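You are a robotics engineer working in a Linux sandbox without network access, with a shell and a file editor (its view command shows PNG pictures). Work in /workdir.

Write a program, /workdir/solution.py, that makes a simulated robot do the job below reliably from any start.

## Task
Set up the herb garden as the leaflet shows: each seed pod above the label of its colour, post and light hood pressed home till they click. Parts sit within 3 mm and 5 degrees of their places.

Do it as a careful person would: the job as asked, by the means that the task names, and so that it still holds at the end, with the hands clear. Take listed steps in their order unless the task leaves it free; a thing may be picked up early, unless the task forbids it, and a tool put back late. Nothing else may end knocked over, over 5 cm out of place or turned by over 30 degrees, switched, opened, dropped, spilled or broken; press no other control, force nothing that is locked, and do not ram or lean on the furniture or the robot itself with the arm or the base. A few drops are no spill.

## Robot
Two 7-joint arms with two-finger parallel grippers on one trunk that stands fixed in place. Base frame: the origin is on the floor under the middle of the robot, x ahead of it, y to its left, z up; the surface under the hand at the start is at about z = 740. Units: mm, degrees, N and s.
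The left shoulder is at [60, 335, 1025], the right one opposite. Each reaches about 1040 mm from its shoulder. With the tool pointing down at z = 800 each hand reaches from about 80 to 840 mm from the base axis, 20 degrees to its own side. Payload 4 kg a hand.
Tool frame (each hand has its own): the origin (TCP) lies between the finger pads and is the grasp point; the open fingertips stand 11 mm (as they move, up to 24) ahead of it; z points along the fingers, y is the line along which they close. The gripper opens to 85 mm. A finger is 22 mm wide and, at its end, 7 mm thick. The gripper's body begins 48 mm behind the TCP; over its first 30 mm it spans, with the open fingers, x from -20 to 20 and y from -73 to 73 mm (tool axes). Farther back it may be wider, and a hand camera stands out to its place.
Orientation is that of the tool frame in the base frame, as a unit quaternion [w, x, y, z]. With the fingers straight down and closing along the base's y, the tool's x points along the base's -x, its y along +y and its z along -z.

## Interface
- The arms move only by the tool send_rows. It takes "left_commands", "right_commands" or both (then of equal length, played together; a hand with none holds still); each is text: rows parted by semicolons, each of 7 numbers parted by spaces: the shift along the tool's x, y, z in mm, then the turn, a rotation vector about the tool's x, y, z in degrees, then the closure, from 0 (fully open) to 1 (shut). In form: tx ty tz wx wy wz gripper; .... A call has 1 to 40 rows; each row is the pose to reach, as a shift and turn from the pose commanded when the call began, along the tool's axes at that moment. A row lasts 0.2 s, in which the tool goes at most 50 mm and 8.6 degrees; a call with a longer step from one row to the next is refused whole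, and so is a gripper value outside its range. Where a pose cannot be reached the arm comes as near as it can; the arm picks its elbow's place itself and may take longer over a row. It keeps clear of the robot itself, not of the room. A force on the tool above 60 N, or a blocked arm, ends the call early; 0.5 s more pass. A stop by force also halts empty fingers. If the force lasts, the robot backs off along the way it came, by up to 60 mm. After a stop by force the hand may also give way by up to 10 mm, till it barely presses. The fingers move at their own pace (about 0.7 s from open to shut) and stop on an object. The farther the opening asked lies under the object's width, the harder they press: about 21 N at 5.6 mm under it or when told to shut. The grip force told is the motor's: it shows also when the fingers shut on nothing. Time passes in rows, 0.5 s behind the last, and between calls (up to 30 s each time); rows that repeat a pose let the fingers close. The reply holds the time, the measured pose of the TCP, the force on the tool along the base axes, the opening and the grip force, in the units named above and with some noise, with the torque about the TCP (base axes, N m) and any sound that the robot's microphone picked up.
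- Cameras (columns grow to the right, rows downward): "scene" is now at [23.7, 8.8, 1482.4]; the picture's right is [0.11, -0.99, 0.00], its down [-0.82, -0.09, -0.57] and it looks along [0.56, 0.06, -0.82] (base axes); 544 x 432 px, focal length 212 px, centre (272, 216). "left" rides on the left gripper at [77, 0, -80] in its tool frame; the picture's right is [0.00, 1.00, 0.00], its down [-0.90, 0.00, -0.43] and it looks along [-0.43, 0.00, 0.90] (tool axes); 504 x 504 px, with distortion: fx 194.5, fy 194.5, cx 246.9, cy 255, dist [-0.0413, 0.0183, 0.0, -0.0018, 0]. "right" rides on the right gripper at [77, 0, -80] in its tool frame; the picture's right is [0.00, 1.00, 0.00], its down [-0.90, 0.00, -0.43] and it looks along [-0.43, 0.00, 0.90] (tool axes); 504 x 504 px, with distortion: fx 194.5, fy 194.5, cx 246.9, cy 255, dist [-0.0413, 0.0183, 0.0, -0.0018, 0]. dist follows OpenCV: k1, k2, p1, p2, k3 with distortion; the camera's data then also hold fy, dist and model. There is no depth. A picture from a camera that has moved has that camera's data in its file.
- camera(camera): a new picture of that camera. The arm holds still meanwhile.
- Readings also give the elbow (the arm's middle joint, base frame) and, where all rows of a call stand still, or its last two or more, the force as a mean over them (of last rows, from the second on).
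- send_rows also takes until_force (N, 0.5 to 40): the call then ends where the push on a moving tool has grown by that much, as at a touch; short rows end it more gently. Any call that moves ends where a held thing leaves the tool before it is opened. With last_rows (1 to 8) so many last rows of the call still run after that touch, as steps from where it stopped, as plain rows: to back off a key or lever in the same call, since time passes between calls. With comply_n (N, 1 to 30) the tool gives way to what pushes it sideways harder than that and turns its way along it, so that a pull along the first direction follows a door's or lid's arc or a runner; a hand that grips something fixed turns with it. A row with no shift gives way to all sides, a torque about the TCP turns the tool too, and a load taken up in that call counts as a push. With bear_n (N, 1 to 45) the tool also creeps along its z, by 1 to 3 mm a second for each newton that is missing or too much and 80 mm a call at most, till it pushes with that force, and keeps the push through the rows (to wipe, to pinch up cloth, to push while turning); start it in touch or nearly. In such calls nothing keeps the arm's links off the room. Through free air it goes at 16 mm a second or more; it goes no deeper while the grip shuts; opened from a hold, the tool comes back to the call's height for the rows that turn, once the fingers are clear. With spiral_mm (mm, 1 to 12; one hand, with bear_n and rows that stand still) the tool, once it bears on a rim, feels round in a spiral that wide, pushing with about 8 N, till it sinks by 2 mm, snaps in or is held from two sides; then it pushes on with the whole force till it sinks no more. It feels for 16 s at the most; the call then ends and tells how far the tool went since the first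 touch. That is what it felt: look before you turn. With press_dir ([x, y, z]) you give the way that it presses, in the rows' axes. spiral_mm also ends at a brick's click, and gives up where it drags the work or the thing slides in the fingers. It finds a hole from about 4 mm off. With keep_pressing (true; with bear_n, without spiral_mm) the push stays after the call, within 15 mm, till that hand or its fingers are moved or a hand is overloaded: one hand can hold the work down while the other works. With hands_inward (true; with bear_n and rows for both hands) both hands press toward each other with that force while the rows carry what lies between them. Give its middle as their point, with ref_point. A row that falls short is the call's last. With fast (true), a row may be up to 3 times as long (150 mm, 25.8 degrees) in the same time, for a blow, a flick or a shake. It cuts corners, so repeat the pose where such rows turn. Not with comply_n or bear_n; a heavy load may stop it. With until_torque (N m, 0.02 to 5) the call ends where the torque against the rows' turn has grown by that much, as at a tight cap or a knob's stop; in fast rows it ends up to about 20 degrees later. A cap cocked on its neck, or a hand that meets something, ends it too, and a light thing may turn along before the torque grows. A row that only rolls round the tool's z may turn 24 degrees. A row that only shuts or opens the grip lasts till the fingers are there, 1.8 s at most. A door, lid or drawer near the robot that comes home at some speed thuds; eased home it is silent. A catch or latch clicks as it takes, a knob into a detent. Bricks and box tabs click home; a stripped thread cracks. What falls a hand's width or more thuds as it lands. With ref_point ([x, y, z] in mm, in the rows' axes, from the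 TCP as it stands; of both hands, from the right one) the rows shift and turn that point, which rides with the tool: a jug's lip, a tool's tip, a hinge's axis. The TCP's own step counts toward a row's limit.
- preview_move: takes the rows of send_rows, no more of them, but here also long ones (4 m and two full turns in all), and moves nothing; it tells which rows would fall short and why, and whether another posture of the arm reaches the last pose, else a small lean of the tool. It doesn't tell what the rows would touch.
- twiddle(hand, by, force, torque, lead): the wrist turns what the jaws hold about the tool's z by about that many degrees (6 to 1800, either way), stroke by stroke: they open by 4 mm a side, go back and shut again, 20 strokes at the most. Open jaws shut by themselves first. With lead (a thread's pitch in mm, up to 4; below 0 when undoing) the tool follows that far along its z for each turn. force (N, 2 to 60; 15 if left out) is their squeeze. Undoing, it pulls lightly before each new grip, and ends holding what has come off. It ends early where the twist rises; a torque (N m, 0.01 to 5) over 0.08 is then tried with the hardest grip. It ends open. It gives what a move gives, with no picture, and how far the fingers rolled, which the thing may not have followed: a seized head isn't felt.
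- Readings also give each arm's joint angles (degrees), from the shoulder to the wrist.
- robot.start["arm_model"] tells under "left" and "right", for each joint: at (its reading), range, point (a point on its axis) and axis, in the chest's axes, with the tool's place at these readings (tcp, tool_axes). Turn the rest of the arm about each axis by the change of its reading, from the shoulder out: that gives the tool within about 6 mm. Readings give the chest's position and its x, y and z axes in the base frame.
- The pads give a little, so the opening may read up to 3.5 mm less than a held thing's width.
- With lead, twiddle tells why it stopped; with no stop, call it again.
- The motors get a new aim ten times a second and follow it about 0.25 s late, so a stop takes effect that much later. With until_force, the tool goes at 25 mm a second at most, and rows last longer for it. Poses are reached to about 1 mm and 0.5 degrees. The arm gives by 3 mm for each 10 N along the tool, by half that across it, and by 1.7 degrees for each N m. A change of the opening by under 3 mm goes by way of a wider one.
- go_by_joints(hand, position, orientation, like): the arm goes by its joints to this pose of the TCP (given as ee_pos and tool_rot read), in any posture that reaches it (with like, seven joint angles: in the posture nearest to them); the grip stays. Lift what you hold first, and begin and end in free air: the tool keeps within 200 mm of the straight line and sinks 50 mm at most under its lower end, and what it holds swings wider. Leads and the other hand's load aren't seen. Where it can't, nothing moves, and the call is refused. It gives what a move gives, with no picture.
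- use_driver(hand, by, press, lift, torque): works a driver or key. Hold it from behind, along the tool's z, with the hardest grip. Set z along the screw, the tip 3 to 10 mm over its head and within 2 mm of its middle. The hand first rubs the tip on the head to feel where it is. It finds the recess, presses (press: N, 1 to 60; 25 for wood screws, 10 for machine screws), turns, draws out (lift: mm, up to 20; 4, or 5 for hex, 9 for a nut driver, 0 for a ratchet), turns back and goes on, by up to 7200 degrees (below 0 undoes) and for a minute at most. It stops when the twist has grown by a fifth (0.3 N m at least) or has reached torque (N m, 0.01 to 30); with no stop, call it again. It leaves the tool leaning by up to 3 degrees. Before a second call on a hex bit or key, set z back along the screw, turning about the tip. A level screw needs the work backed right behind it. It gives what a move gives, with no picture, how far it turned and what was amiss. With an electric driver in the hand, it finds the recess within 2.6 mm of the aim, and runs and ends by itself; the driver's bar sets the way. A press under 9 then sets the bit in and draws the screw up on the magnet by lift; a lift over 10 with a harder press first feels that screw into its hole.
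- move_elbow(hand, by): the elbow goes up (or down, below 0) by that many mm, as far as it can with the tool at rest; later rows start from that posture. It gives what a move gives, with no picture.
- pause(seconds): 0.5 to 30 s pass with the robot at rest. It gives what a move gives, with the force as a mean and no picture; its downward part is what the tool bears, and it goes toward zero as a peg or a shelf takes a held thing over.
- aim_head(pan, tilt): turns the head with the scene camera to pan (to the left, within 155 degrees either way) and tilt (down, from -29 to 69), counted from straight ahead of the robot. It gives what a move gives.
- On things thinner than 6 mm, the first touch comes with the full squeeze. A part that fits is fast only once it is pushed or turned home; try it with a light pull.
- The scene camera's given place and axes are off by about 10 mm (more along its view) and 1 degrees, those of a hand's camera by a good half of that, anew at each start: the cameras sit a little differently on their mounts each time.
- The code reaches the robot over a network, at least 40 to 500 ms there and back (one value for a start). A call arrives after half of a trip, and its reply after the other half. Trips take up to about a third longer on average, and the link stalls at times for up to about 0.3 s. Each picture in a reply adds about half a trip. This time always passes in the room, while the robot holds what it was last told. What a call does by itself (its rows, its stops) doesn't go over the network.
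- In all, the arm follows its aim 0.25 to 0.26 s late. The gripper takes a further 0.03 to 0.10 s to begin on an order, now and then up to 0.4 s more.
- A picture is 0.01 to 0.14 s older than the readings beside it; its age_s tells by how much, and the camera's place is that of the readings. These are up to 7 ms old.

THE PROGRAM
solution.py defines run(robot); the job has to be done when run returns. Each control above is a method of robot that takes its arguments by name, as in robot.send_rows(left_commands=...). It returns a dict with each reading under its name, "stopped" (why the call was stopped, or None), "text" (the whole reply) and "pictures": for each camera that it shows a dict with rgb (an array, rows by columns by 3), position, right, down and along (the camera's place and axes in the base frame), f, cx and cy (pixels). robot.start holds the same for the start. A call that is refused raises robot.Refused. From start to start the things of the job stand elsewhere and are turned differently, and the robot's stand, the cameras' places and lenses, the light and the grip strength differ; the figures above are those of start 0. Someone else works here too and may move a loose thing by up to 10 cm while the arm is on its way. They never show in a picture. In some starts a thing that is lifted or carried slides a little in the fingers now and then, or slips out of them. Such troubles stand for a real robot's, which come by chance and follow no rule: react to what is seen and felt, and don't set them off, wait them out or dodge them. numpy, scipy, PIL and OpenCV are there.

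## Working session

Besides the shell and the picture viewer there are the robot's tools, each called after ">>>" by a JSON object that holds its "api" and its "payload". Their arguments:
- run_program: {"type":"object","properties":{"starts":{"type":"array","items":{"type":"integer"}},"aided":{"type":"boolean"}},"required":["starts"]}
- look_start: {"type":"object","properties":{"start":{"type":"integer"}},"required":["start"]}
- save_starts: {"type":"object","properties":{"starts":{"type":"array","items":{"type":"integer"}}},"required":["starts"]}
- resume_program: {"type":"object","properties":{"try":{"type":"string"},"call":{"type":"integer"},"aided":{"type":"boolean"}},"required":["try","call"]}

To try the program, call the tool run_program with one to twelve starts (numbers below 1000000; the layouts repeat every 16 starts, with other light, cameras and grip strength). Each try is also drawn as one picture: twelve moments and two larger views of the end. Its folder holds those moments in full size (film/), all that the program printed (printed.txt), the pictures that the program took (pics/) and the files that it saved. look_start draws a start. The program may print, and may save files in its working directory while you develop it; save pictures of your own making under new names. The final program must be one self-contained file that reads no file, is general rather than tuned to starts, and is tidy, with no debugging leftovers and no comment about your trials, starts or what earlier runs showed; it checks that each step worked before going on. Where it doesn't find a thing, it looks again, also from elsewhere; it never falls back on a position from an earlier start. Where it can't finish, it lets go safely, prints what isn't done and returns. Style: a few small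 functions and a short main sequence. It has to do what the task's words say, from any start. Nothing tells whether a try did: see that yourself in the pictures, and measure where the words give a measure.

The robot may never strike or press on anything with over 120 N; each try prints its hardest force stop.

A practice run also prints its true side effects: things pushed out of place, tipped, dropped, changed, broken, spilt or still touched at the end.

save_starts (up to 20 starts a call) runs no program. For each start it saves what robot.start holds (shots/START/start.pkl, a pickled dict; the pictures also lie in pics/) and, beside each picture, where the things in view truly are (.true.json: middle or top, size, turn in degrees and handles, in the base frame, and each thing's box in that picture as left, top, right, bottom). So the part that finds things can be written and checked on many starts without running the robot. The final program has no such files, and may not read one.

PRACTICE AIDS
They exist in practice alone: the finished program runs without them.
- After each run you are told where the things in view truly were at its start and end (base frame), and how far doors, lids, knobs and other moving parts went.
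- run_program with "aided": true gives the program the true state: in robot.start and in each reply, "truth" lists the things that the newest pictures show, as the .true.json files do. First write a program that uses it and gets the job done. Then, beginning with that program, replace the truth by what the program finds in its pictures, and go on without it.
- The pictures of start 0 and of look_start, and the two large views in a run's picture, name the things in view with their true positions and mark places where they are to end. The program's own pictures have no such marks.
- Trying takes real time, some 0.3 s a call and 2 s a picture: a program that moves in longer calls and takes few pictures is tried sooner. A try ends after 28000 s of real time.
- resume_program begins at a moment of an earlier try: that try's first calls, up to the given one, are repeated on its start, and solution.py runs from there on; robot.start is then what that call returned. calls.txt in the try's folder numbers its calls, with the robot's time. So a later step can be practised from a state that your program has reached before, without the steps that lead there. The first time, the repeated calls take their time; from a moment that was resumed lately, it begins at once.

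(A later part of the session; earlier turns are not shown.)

View /workdir/dev/m0.png

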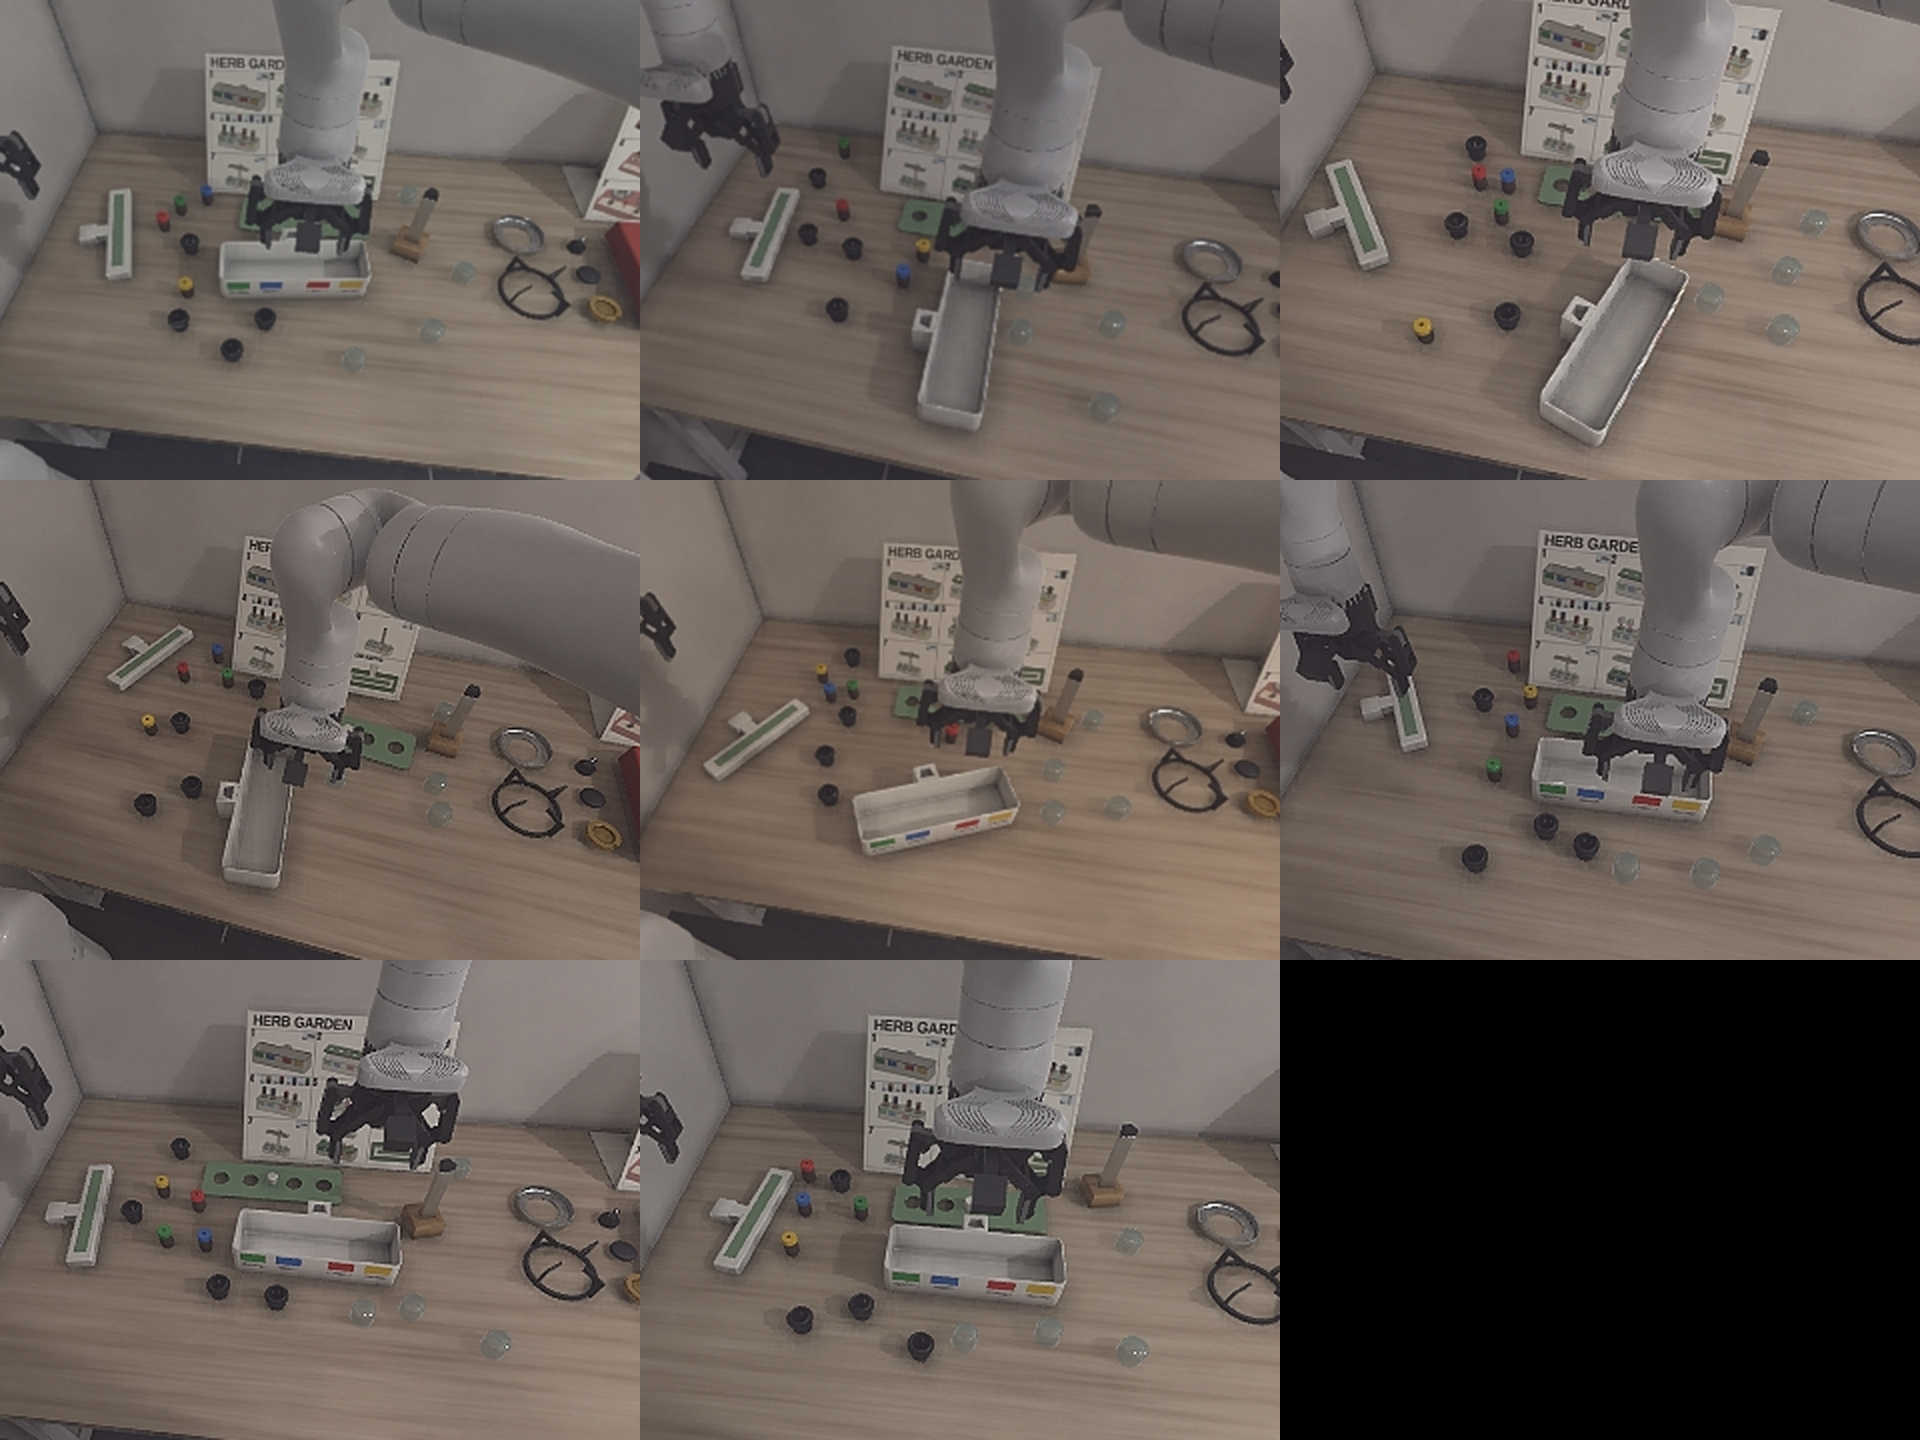

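View /workdir/dev/m1.png

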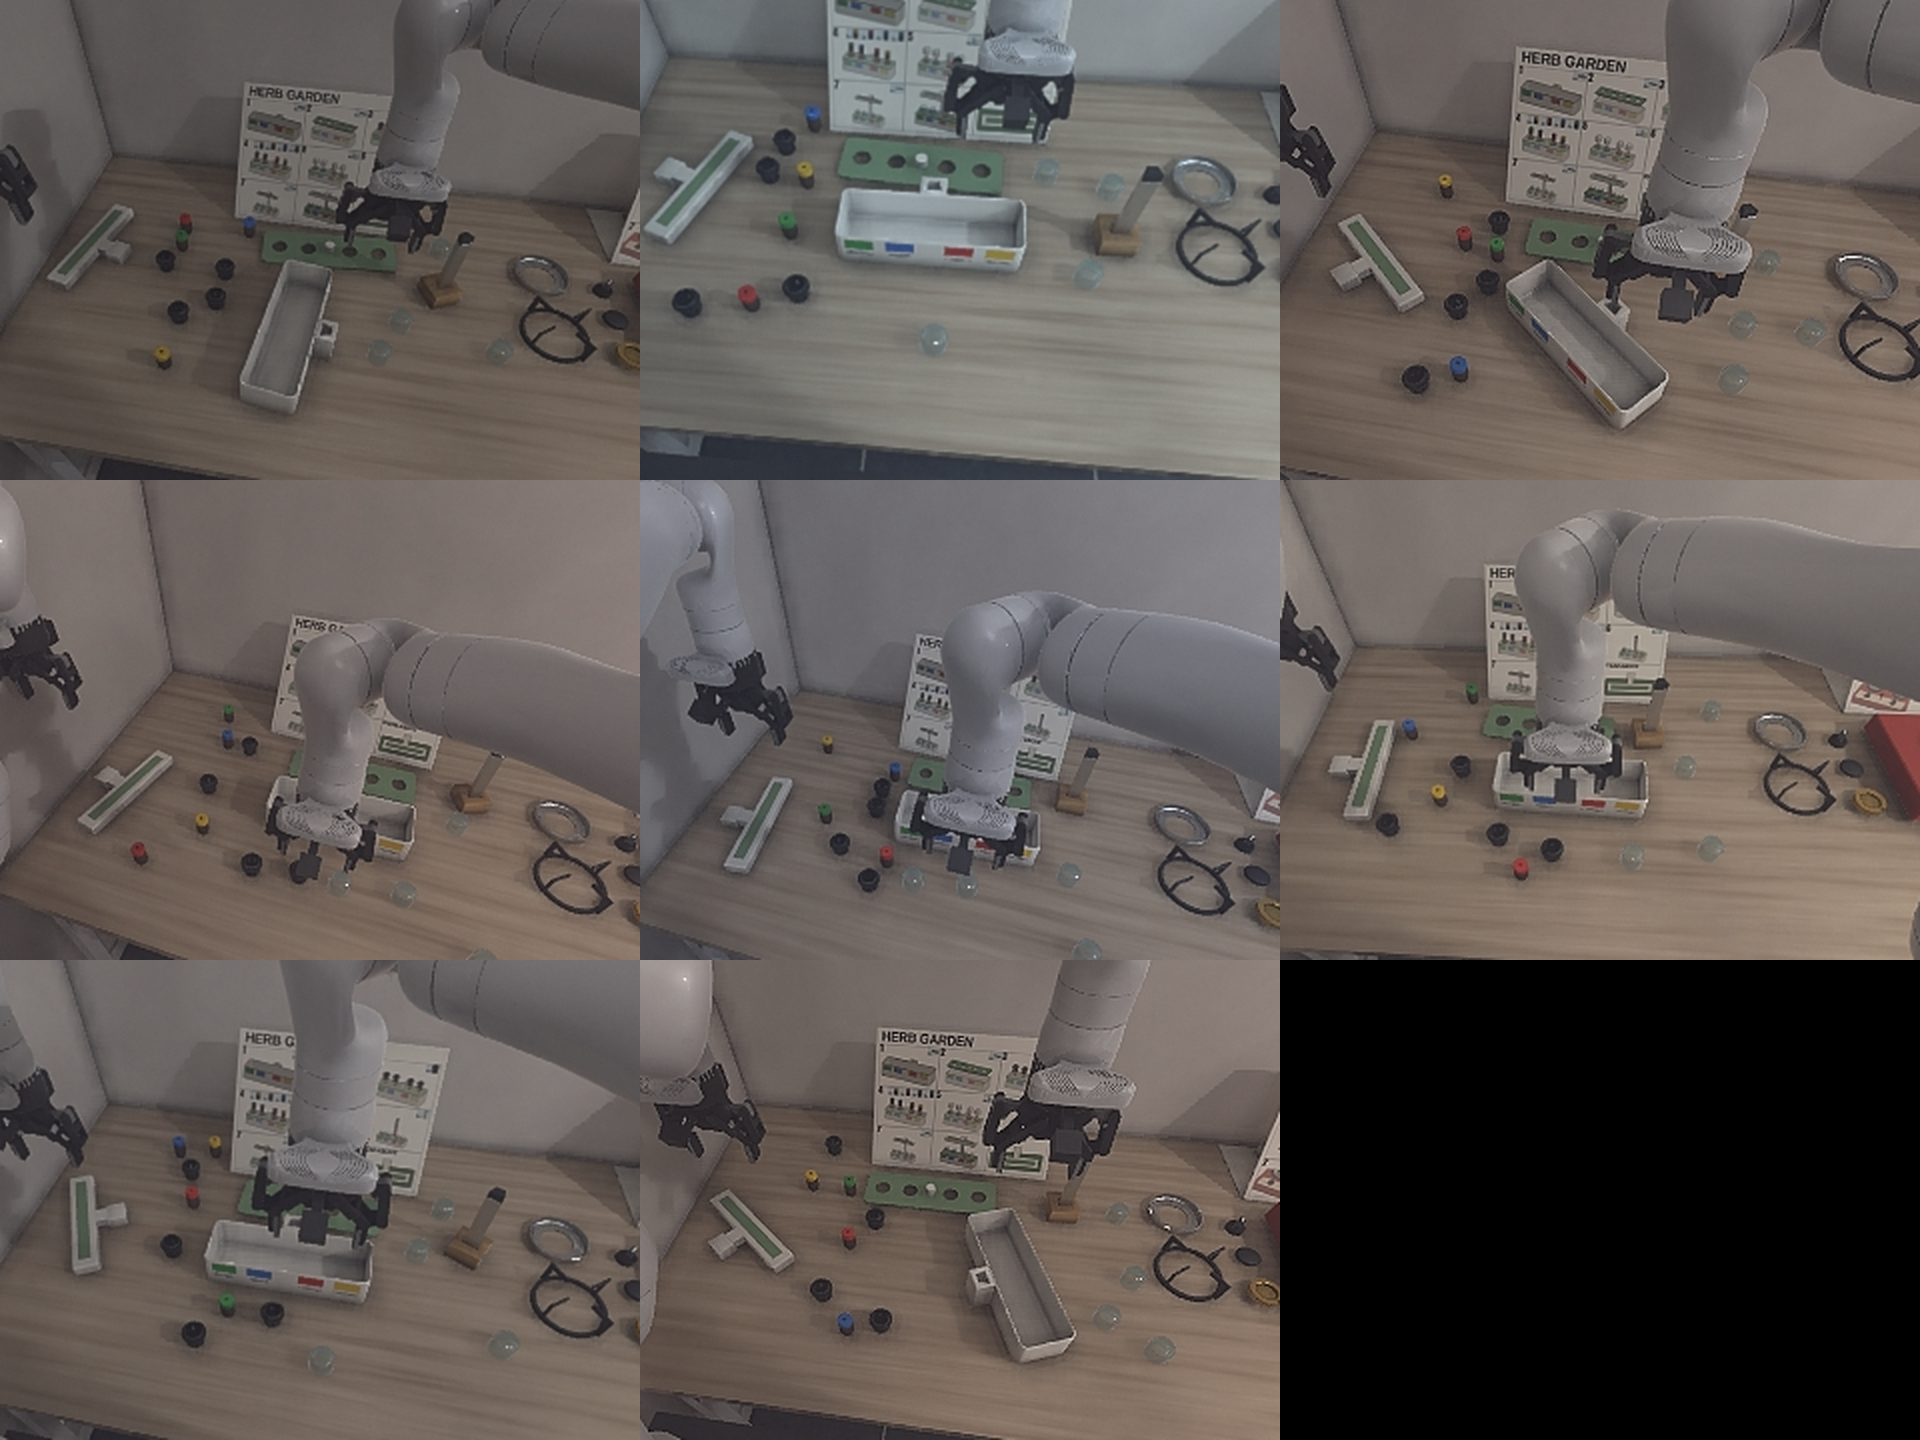

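```bash
cd /workdir; cat > dev/base.py <<'E'
import numpy as np, cv2, pickle
from scipy.spatial.transform import Rotation as Rot
DOWN=np.diag([-1.,1.,-1.])
def Rz(a): return Rot.from_euler('z',a,degrees=True).as_matrix()
def Ry(a): return Rot.from_euler('y',a,degrees=True).as_matrix()
def tool(yaw=0,pitch=0): return Rz(yaw)@Ry(-pitch)@DOWN
class Arm:
    def __init__(s,robot,side,st):
        s.robot,s.side,s.st,s.g=robot,side,st,0.
    @property
    def p(s): return np.array(s.st['r'][s.side+'_ee_pos'],float)
    @property
    def R(s):
        w,x,y,z=s.st['r'][s.side+'_tool_rot']; return Rot.from_quat([x,y,z,w]).as_matrix()
    def go(s,p,R=None,g=None,step=40,hold=1,**k):
        if g is not None: s.g=g
        R0=s.R; R=R0 if R is None else R
        d=R0.T@(np.array(p,float)-s.p); w=Rot.from_matrix(R0.T@R).as_rotvec(degrees=True)
        n=int(max(np.linalg.norm(d)/step,np.linalg.norm(w)/8,0))+1
        rows=[np.r_[d*min(i,n)/n,w*min(i,n)/n,s.g] for i in range(1,n+1+hold)]
        r=s.robot.send_rows(**{s.side+'_commands':';'.join(' '.join('%.3f'%v for v in x) for x in rows)},**k)
        s.st['r']=r
        print(s.side,'go',np.round(p,1),'->',s.p,r['stopped'],list(r['pictures']), 'q',r[s.side+'_joint angles'])
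        return r
    def shot(s,name):
        r=s.robot.camera(camera=s.side); 
        pickle.dump(r,open(name+'.pkl','wb')); return r
E
cat dev/base.py > solution.py; cat >> solution.py <<'E'
def run(robot):
    st={'r':robot.start}
    L,R=Arm(robot,'left',st),Arm(robot,'right',st)
    r=R.go([560,-40,1000],tool(0,50)); print(r['text'])
    r=R.shot('leaf0'); print(r['text'])
    for i,(y,z) in enumerate([(-100,1000),(80,1000),(-100,900),(80,900)]):
        R.go([760,y,z-20],tool(0,55)); R.shot(f'leaf{i+1}')
    R.go([600,0,1000],tool(0,0))
    R.go([590,19,900],tool(7,0)); R.shot('tank0')
    R.go([640,19,850],tool(7,0)); R.shot('tank1')
    R.go([723,0,850],tool(0,0)); R.shot('deck0')
    R.go([600,0,1000],tool(0,0))
    R.go([662,-238,960],tool(-22,0)); R.shot('post0')
    R.go([560,-200,960],tool(-22,30))
    R.go([590,-210,850],tool(-22,50)); R.shot('post1')
    R.go([500,-200,900],tool(0,0))
    R.go([366,-112,810],tool(0,0)); R.shot('dome0')
    R.go([445,-265,810],tool(0,0)); R.shot('dome1')
    R.go([440,-265,1000],tool(0,0))
    r=robot.camera(camera='scene')
    L.go([623,449,850],tool(16,0)); L.shot('hood0')
    L.go([623,449,850],tool(-74,0)); L.shot('hood1')
    L.go([486,231,850],tool(0,0))
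    L.go([486,231,815],tool(0,0)); L.shot('pod0')
    L.go([411,230,815],tool(0,0)); L.shot('pot0')
    L.go([411,330,1000],tool(0,0))
E
```

```text
(no output)
```

>>> {"api": "run_program", "payload": {"starts": [0], "aided": true}}

```text
start 0: the program ran to its end; ended at 54 s after 40 calls; force stops 0; side effects: none; picture: runs/003_start0/film.png
truly, at the start (base frame, mm): herb garden tank middle [566.0, 19.0, 775.0], turned -83.0 degrees; planting deck middle [723.0, 0.0, 755.0], turned -90.0 degrees; net pot middle [606.0, 248.0, 759.0], turned 130.0 degrees; green seed pod middle [716.0, 294.0, 763.0], turned -85.0 degrees; sprouting dome middle [366.0, -112.0, 758.0], turned 14.0 degrees; net pot middle [358.0, 117.0, 759.0], turned 19.0 degrees; blue seed pod middle [756.0, 238.0, 763.0], turned -105.0 degrees; sprouting dome middle [594.0, -346.0, 758.0], turned -40.0 degrees; net pot middle [411.0, 230.0, 759.0], turned -99.0 degrees; red seed pod middle [661.0, 321.0, 763.0], turned 111.0 degrees; sprouting dome middle [445.0, -265.0, 758.0], turned 16.0 degrees; net pot middle [432.0, 62.0, 759.0], turned -163.0 degrees; yellow seed pod middle [486.0, 231.0, 763.0], turned -112.0 degrees; sprouting dome middle [818.0, -247.0, 758.0], turned -49.0 degrees; lamp post middle [662.0, -238.0, 831.0], turned -112.0 degrees; grow light hood middle [623.0, 449.0, 752.0], turned 16.0 degrees
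truly, at the end (base frame, mm): herb garden tank middle [566.0, 19.0, 775.0], turned -83.0 degrees; planting deck middle [723.0, 0.0, 755.0], turned -90.0 degrees; net pot middle [606.0, 248.0, 759.0], turned 130.0 degrees; green seed pod middle [716.0, 294.0, 763.0], turned -85.0 degrees; sprouting dome middle [366.0, -112.0, 758.0], turned 14.0 degrees; net pot middle [358.0, 117.0, 759.0], turned 19.0 degrees; blue seed pod middle [756.0, 238.0, 763.0], turned -105.0 degrees; sprouting dome middle [594.0, -346.0, 758.0], turned -40.0 degrees; net pot middle [411.0, 230.0, 759.0], turned -99.0 degrees; red seed pod middle [661.0, 321.0, 763.0], turned 111.0 degrees; sprouting dome middle [445.0, -265.0, 758.0], turned 16.0 degrees; net pot middle [432.0, 62.0, 759.0], turned -163.0 degrees; yellow seed pod middle [486.0, 231.0, 763.0], turned -112.0 degrees; sprouting dome middle [818.0, -247.0, 758.0], turned -49.0 degrees; lamp post middle [662.0, -238.0, 831.0], turned -112.0 degrees; grow light hood middle [623.0, 449.0, 752.0], turned 16.0 degrees

right joints allow a turn about the tool's z of: [240.0, -100.0]
chest position: [0.0, -0.0, 1024.7]
chest axes: [[1.0, 0.0, 0.0], [0.0, 1.0, 0.0], [0.0, 0.0, 1.0]]
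head pan, tilt: [6.4, 55.5]
taken
right go [ 760 -100  980] -> [761.6 -99.8 984. ] None [] q [47.3, 40.6, 33.1, 91.6, 57.5, 4.8, 93.8]
right go [760  80 980] -> [759.7  81.8 977.5] None [] q [50.9, 51.0, 17.5, 65.9, 47.7, 30.4, 100.6]
right go [ 760 -100  880] -> [ 759.3 -102.2  878.9] None [] q [59.4, 60.8, 57.5, 96.6, 47.9, -16.9, 83.5]
right go [760  80 880] -> [759.3  81.3 879.4] None [] q [55.3, 59.8, 26.5, 70.0, 51.3, 20.7, 87.0]
right go [ 600    0 1000] -> [ 601.3   -1.2 1000.7] None [] q [26.2, 49.8, -15.8, 39.1, 11.9, 91.6, 144.1]
right go [590  19 900] -> [591.1  17.2 900.2] None [] q [26.6, 53.2, -17.0, 51.4, 13.9, 77.4, 146.1]
right go [640  19 850] -> [638.2  19.2 848.9] None [] q [26.2, 62.6, -16.5, 40.4, 15.0, 78.7, 150.2]
right go [723   0 850] -> [702.6   6.8 848.4] None [] q [27.4, 79.4, -14.7, 1.1, 14.5, 99.1, 154.1]
right go [ 600    0 1000] -> [ 6.0110e+02 -3.0000e-01  1.0017e+03] None [] q [26.3, 50.4, -16.8, 37.8, 13.1, 92.9, 143.2]
right go [ 662 -238  960] -> [ 662.6 -238.7  959. ] None [] q [2.6, 46.4, -14.3, 53.7, 10.3, 81.0, 144.0]
right go [ 560 -200  960] -> [ 559.1 -200.2  959.1] None [] q [35.3, 21.0, 10.5, 106.4, 31.2, 36.2, 109.2]
right go [ 590 -210  850] -> [ 591.  -210.4  850.1] None [] q [75.3, 59.0, 64.7, 122.1, 44.3, -10.1, 70.7]
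right go [ 500 -200  900] -> [ 499.5 -198.4  901.5] None [] q [-3.0, 32.2, -29.2, 96.1, 17.8, 56.3, 147.6]
right go [ 366 -112  810] -> [ 365.3 -111.8  810.1] None [] q [17.7, 33.1, -24.7, 117.6, 24.3, 34.3, 120.6]
right go [ 445 -265  810] -> [ 445.9 -264.8  808.3] None [] q [-9.2, 35.0, -26.1, 114.7, 25.3, 36.0, 146.3]
right go [ 440 -265 1000] -> [ 439.9 -265.7 1000.4] None [] q [-19.6, 17.1, -37.6, 99.1, 11.2, 67.7, 159.0]
left go [623 449 850] -> [620.2 448.7 851.1] None [] q [2.5, 47.4, 27.7, 75.5, -22.5, 62.4, -167.9]
left go [623 449 850] -> [625.7 449.2 848.8] None [] q [-9.4, 46.6, 5.2, 73.2, -4.5, 60.6, -91.0]
left go [486 231 850] -> [484.6 230.4 850.6] None [] q [34.8, 33.2, 31.9, 106.0, -23.5, 47.0, -170.9]
left go [486 231 815] -> [485.9 230.7 813.4] None [] q [36.1, 38.5, 34.3, 107.0, -30.0, 44.1, -165.2]
left go [411 230 815] -> [410.5 231.1 815.8] None [] q [43.0, 32.2, 38.1, 121.6, -33.8, 36.7, -161.3]
left go [ 411  330 1000] -> [ 410.5  331.8 1001.9] None [] q [44.7, 11.4, 54.2, 106.8, -10.0, 66.9, -167.0]
```

```bash
cd /workdir; ls runs/003_start0 runs/003_start0/pics; head -c 2500 runs/003_start0/printed.txt; cat > dev/mont.py <<'E'
import sys,pickle,numpy as np
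from PIL import Image
def load(f):
    if f.endswith('.pkl'):
        r=pickle.load(open(f,'rb')); return Image.fromarray(list(r['pictures'].values())[0]['rgb'])
    return Image.open(f).convert('RGB')
out,cols,scale,crop=sys.argv[1],int(sys.argv[2]),float(sys.argv[3]),sys.argv[4]
ims=[]
for f in sys.argv[5:]:
    im=load(f)
    if 'r' in crop: im=im.rotate(180)
    c=crop.replace('r','')
    if c!='-': im=im.crop(tuple(map(int,c.split(','))))
    ims.append(im.resize((int(im.width*scale),int(im.height*scale)),Image.LANCZOS))
w=max(i.width for i in ims);h=max(i.height for i in ims)
W=Image.new('RGB',(w*cols,h*((len(ims)+cols-1)//cols)))
for i,im in enumerate(ims): W.paste(im,((i%cols)*w,(i//cols)*h))
W.save(out)
E
cd runs/003_start0; python3 ../../dev/mont.py ../../dev/a.png 2 2 r- leaf1.pkl leaf2.pkl leaf3.pkl leaf4.pkl
```

```text
runs/003_start0:
calls.txt
deck0.pkl
dome0.pkl
dome1.pkl
film
film.png
hood0.pkl
hood1.pkl
leaf0.pkl
leaf1.pkl
leaf2.pkl
leaf3.pkl
leaf4.pkl
pics
pod0.pkl
post0.pkl
post1.pkl
pot0.pkl
printed.txt
solution.py
tank0.pkl
tank1.pkl

runs/003_start0/pics:
000_left.json
000_left.png
000_right.json
000_right.png
000_scene.json
000_scene.png
002_right.json
002_right.png
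004_right.json
004_right.png
007_right.json
007_right.png
009_right.json
009_right.png
012_right.json
012_right.png
015_right.json
015_right.png
018_right.json
018_right.png
020_right.json
020_right.png
024_right.json
024_right.png
027_right.json
027_right.png
031_right.json
031_right.png
033_right.json
033_right.png
036_scene.json
036_scene.png
038_left.json
038_left.png
041_left.json
041_left.png
044_left.json
044_left.png
047_left.json
047_left.png
right go [ 560  -40 1000] -> [558.3 -41.  999.8] None [] q [80.0, 26.6, 44.7, 111.8, 54.8, 17.7, 86.3]
t: 2.4
left_ee_pos: [442.8, 452.9, 1053.5]
left_tool_rot: [0.0, 0.0, 1.0, 0.0]
left_ft_force: [-0.3, 0.8, 0.2]
left_torque: [0.0, -0.01, -0.01]
left_grip_width: 85.2
left_grip_force: 0.0
left_joint angles: [4.5, 13.7, 29.0, 90.8, -6.7, 77.3, -154.8]
left_elbow: [165.3, 327.0, 1432.4]
right_ee_pos: [558.3, -41.0, 999.8]
right_tool_rot: [0.422, 0.002, 0.907, 0.002]
right_ft_force: [-0.4, 0.3, 0.8]
right_torque: [0.0, 0.0, 0.02]
right_grip_width: 85.3
right_grip_force: 0.1
right_joint angles: [80.0, 26.6, 44.7, 111.8, 54.8, 17.7, 86.3]
right_elbow: [98.1, -137.5, 1398.8]
right joints allow a turn about the tool's z of: [240.0, -100.0]
chest position: [0.0, -0.0, 1024.7]
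chest axes: [[1.0, 0.0, 0.0], [0.0, 1.0, 0.0], [0.0, 0.0, 1.0]]
head pan, tilt: [6.4, 55.5]
taken
right go [ 760 -100  980] -> [761.6 -99.8 984. ] None [] q [47.3, 40.6, 33.1, 91.6, 57.5, 4.8, 93.8]
right go [760  80 980] -> [759.7  81.8 977.5] None [] q [50.9, 51.0, 17.5, 65.9, 47.7, 30.4, 100.6]
right go [ 760 -100  880] -> [ 759.3 -102.2  878.9] None [] q [59.4, 60.8, 57.5, 96.6, 47.9, -16.9, 83.5]
right go [760  80 880] -> [759.3  81.3 879.4] None [] q [55.3, 59.8, 26.5, 70.0, 51.3, 20.7, 87.0]
right go [ 600    0 1000] -> [ 601.3   -1.2 1000.7] None [] q [26.2, 49.8, -15.8, 39.1, 11.9, 91.6, 144.1]
right go [590  19 900] -> [591.1  17.2 900.2] None [] q [26.6, 53.2, -17.0, 51.4, 13.9, 77.4, 146.1]
right go [640  19 850] -> [638.2  19.2 848.9] None [] q [26.2, 62.6, -16.5, 40.4, 15.0, 78.7, 150.2]
right go [723   0 850] -> [702.6   6.8 848.4] None [] q [27.4, 79.4, -14.7, 1.1, 14.5, 99.1, 154.1]
right go [ 600    0 1000] -> [ 6.0110e+02 -3.0000e-01  1.0017e+03] None [] q [26.3, 50.4, -16.8, 37.8, 13.1, 92.9, 143.2]
right go [ 662 -238  960] -> [ 662.6 -238.7  959. ] None [] q [2.6, 46.4, -14.3, 53.7, 10.3, 81.0, 144.0]
right go [ 560 -200  960] -> [ 559.1 -200.2  959.1] None [] q [35.3, 21.0, 10.5, 106.4, 31.2, 36.2, 109.2]
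right go [ 590 -210  850] -> [ 591.  -210.4  850.1] None [] q [75.3, 59.0, 64.7, 122.1, 44.3, -10.1, 70.7]
right go [ 500 -200  900] -> [ 499.5 -198.4  901.5] None [] q [-3.0, 32.2, -29.2, 96.1, 17.8, 56.3, 147.6]
right go [ 366 -112  810] -> [ 365.3 -111.8  810.1] None [] q [17.7, 33.1, -24.7, 117.6, 24.3, 34.3, 120.6]
right go [ 445 -265  810] -> [ 445.9 -264.8  808.3] None [] q [-9.2, 35.0, -26.1, 114.7, 25.3, 36.0, 146.3]
right go [ 440 -265 1000] -> [ 439.9 -265.7
```

View /workdir/dev/a.png

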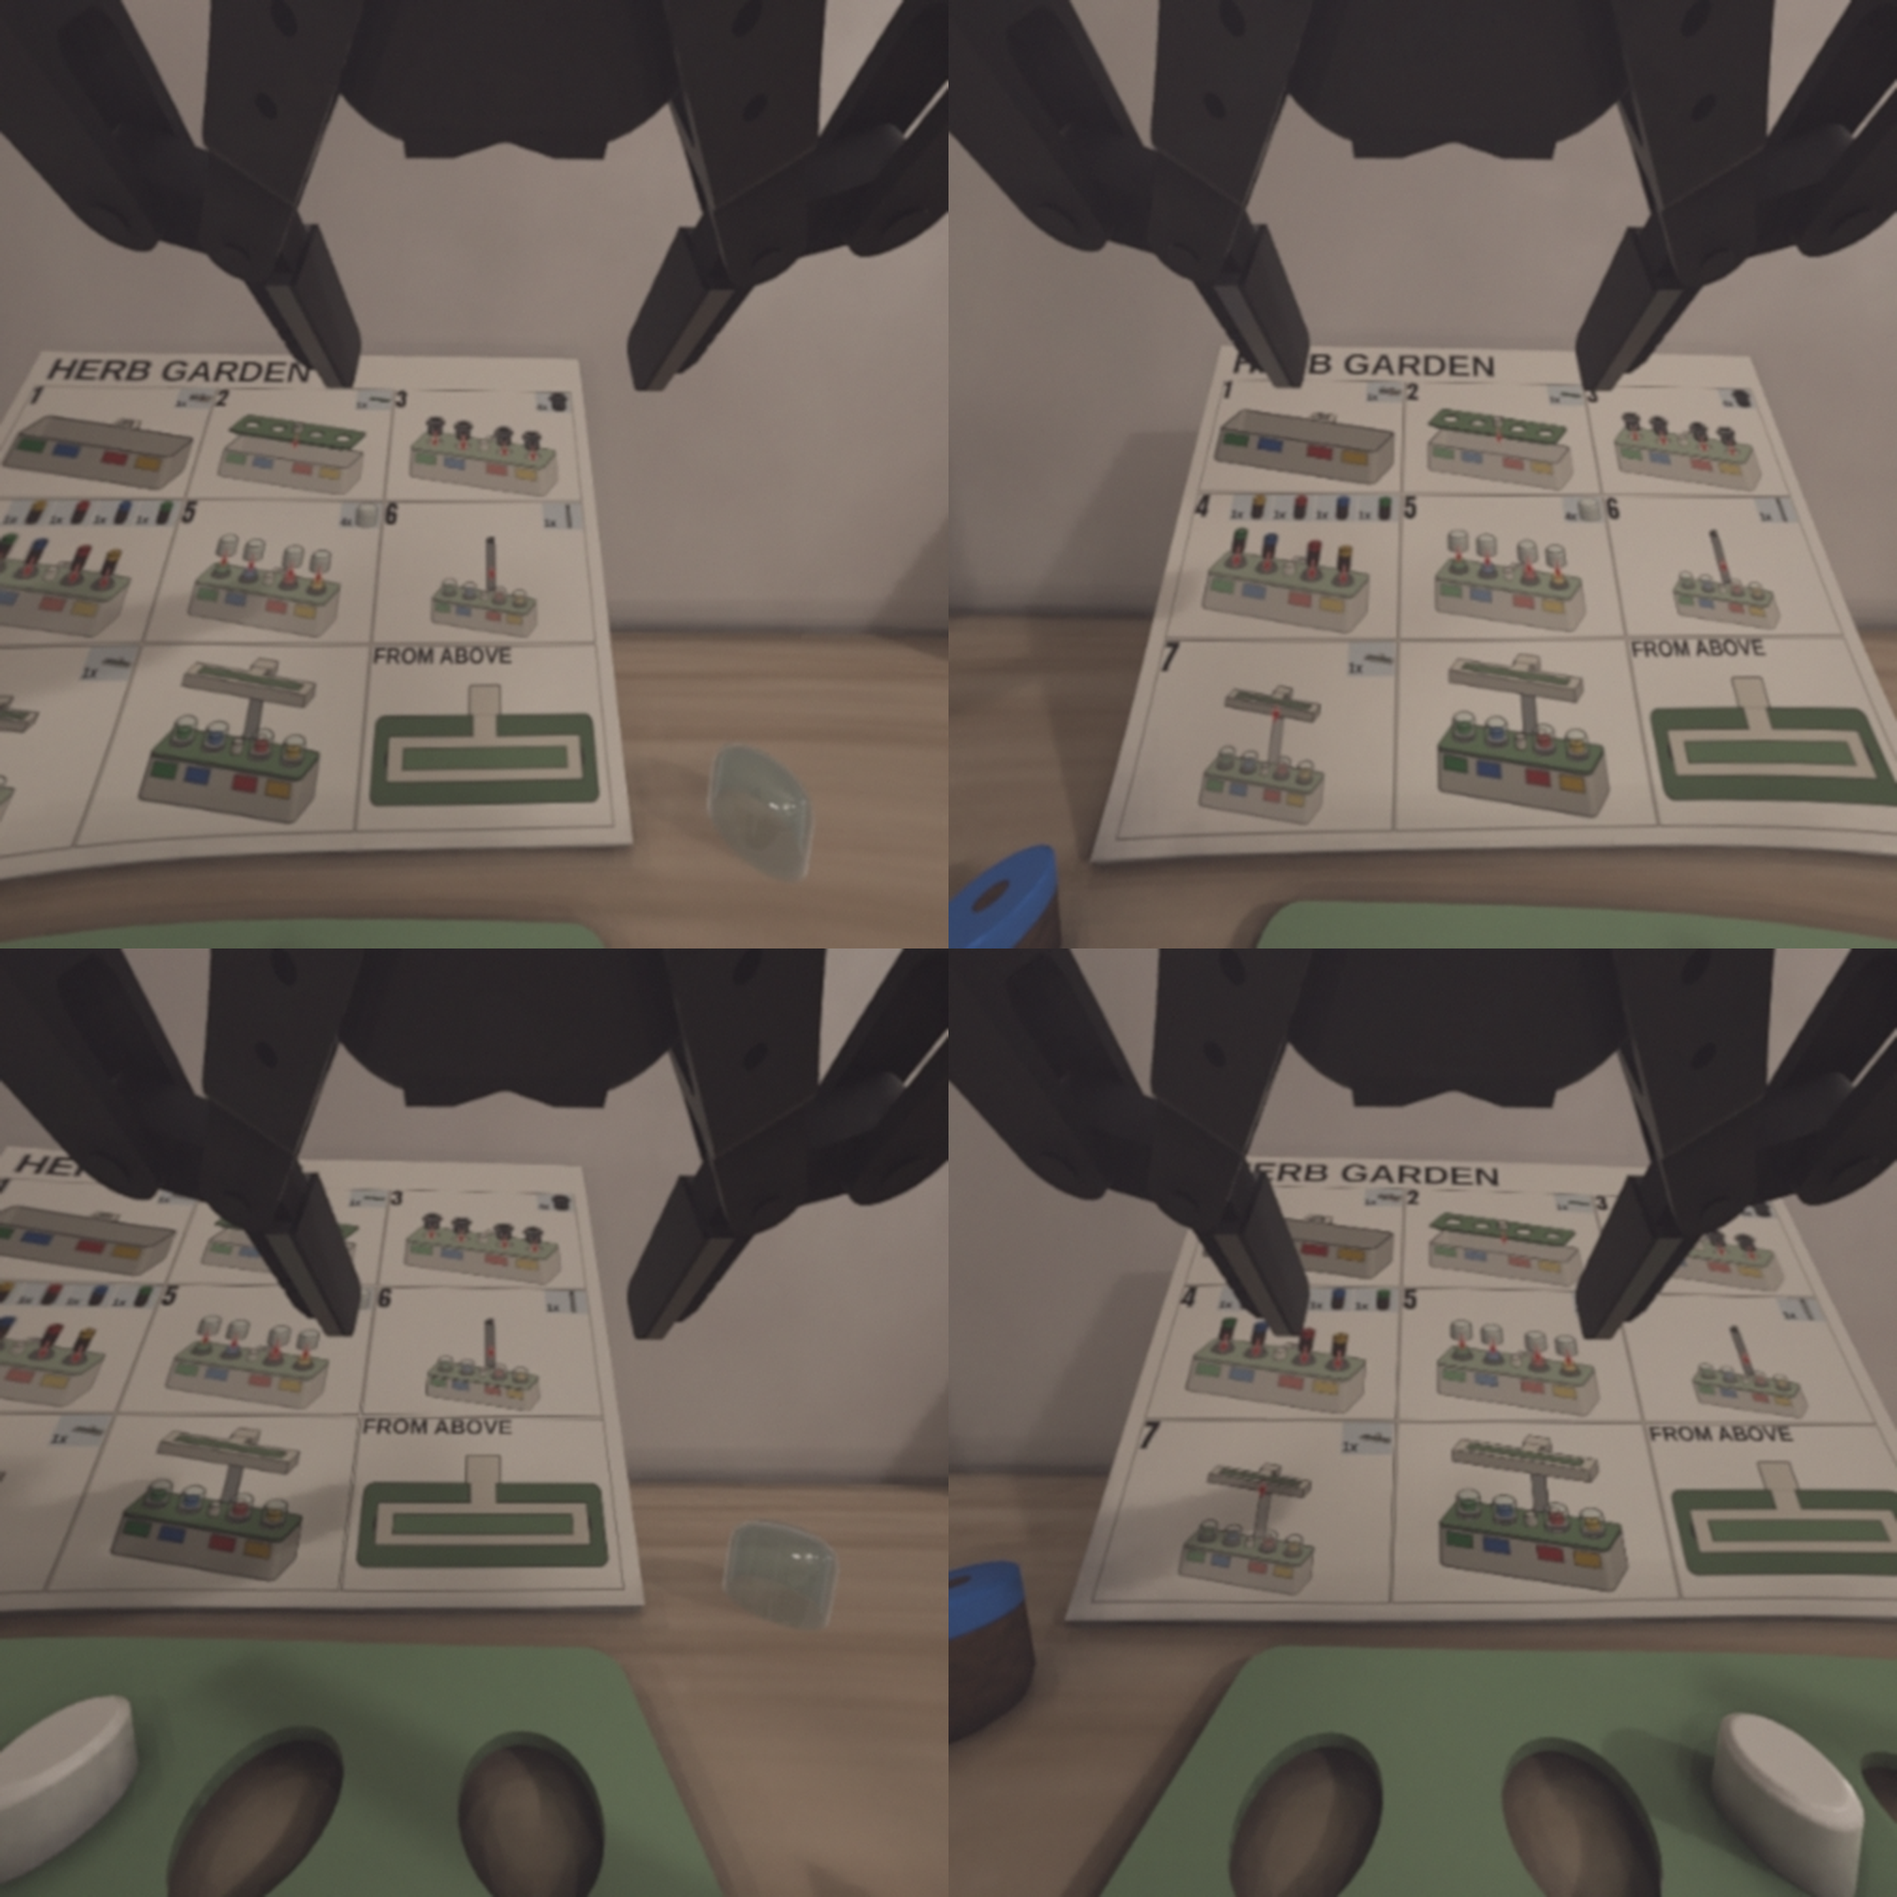

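```bash
cd /workdir/runs/003_start0; python3 ../../dev/mont.py ../../dev/a.png 2 1.6 r0,100,504,504 tank0.pkl tank1.pkl post0.pkl post1.pkl;  python3 ../../dev/mont.py ../../dev/b.png 3 1.5 r50,100,454,504 hood0.pkl hood1.pkl deck0.pkl dome0.pkl pod0.pkl pot0.pkl; python3 -c "
import pickle
r=pickle.load(open('tank0.pkl','rb')); print(r.keys()); print(r['truth'][:2] if isinstance(r['truth'],list) else r['truth']); print(r['text'])"
```

```text
dict_keys(['stopped', 'text', 'taken', 'truth', 'pictures'])
[{'name': 'herb garden tank', 'centre': [566.0, 19.0, 775.0], 'size': [300.0, 136.0, 70.0], 'yaw': -83.0, 'tilt': 0, 'foot_top_z': [740.0, 810.0]}, {'name': 'planting deck', 'centre': [723.0, 0.0, 755.0], 'size': [300.0, 100.0, 30.0], 'yaw': -90.0, 'tilt': 0, 'foot_top_z': [740.0, 770.0]}]
taken
```

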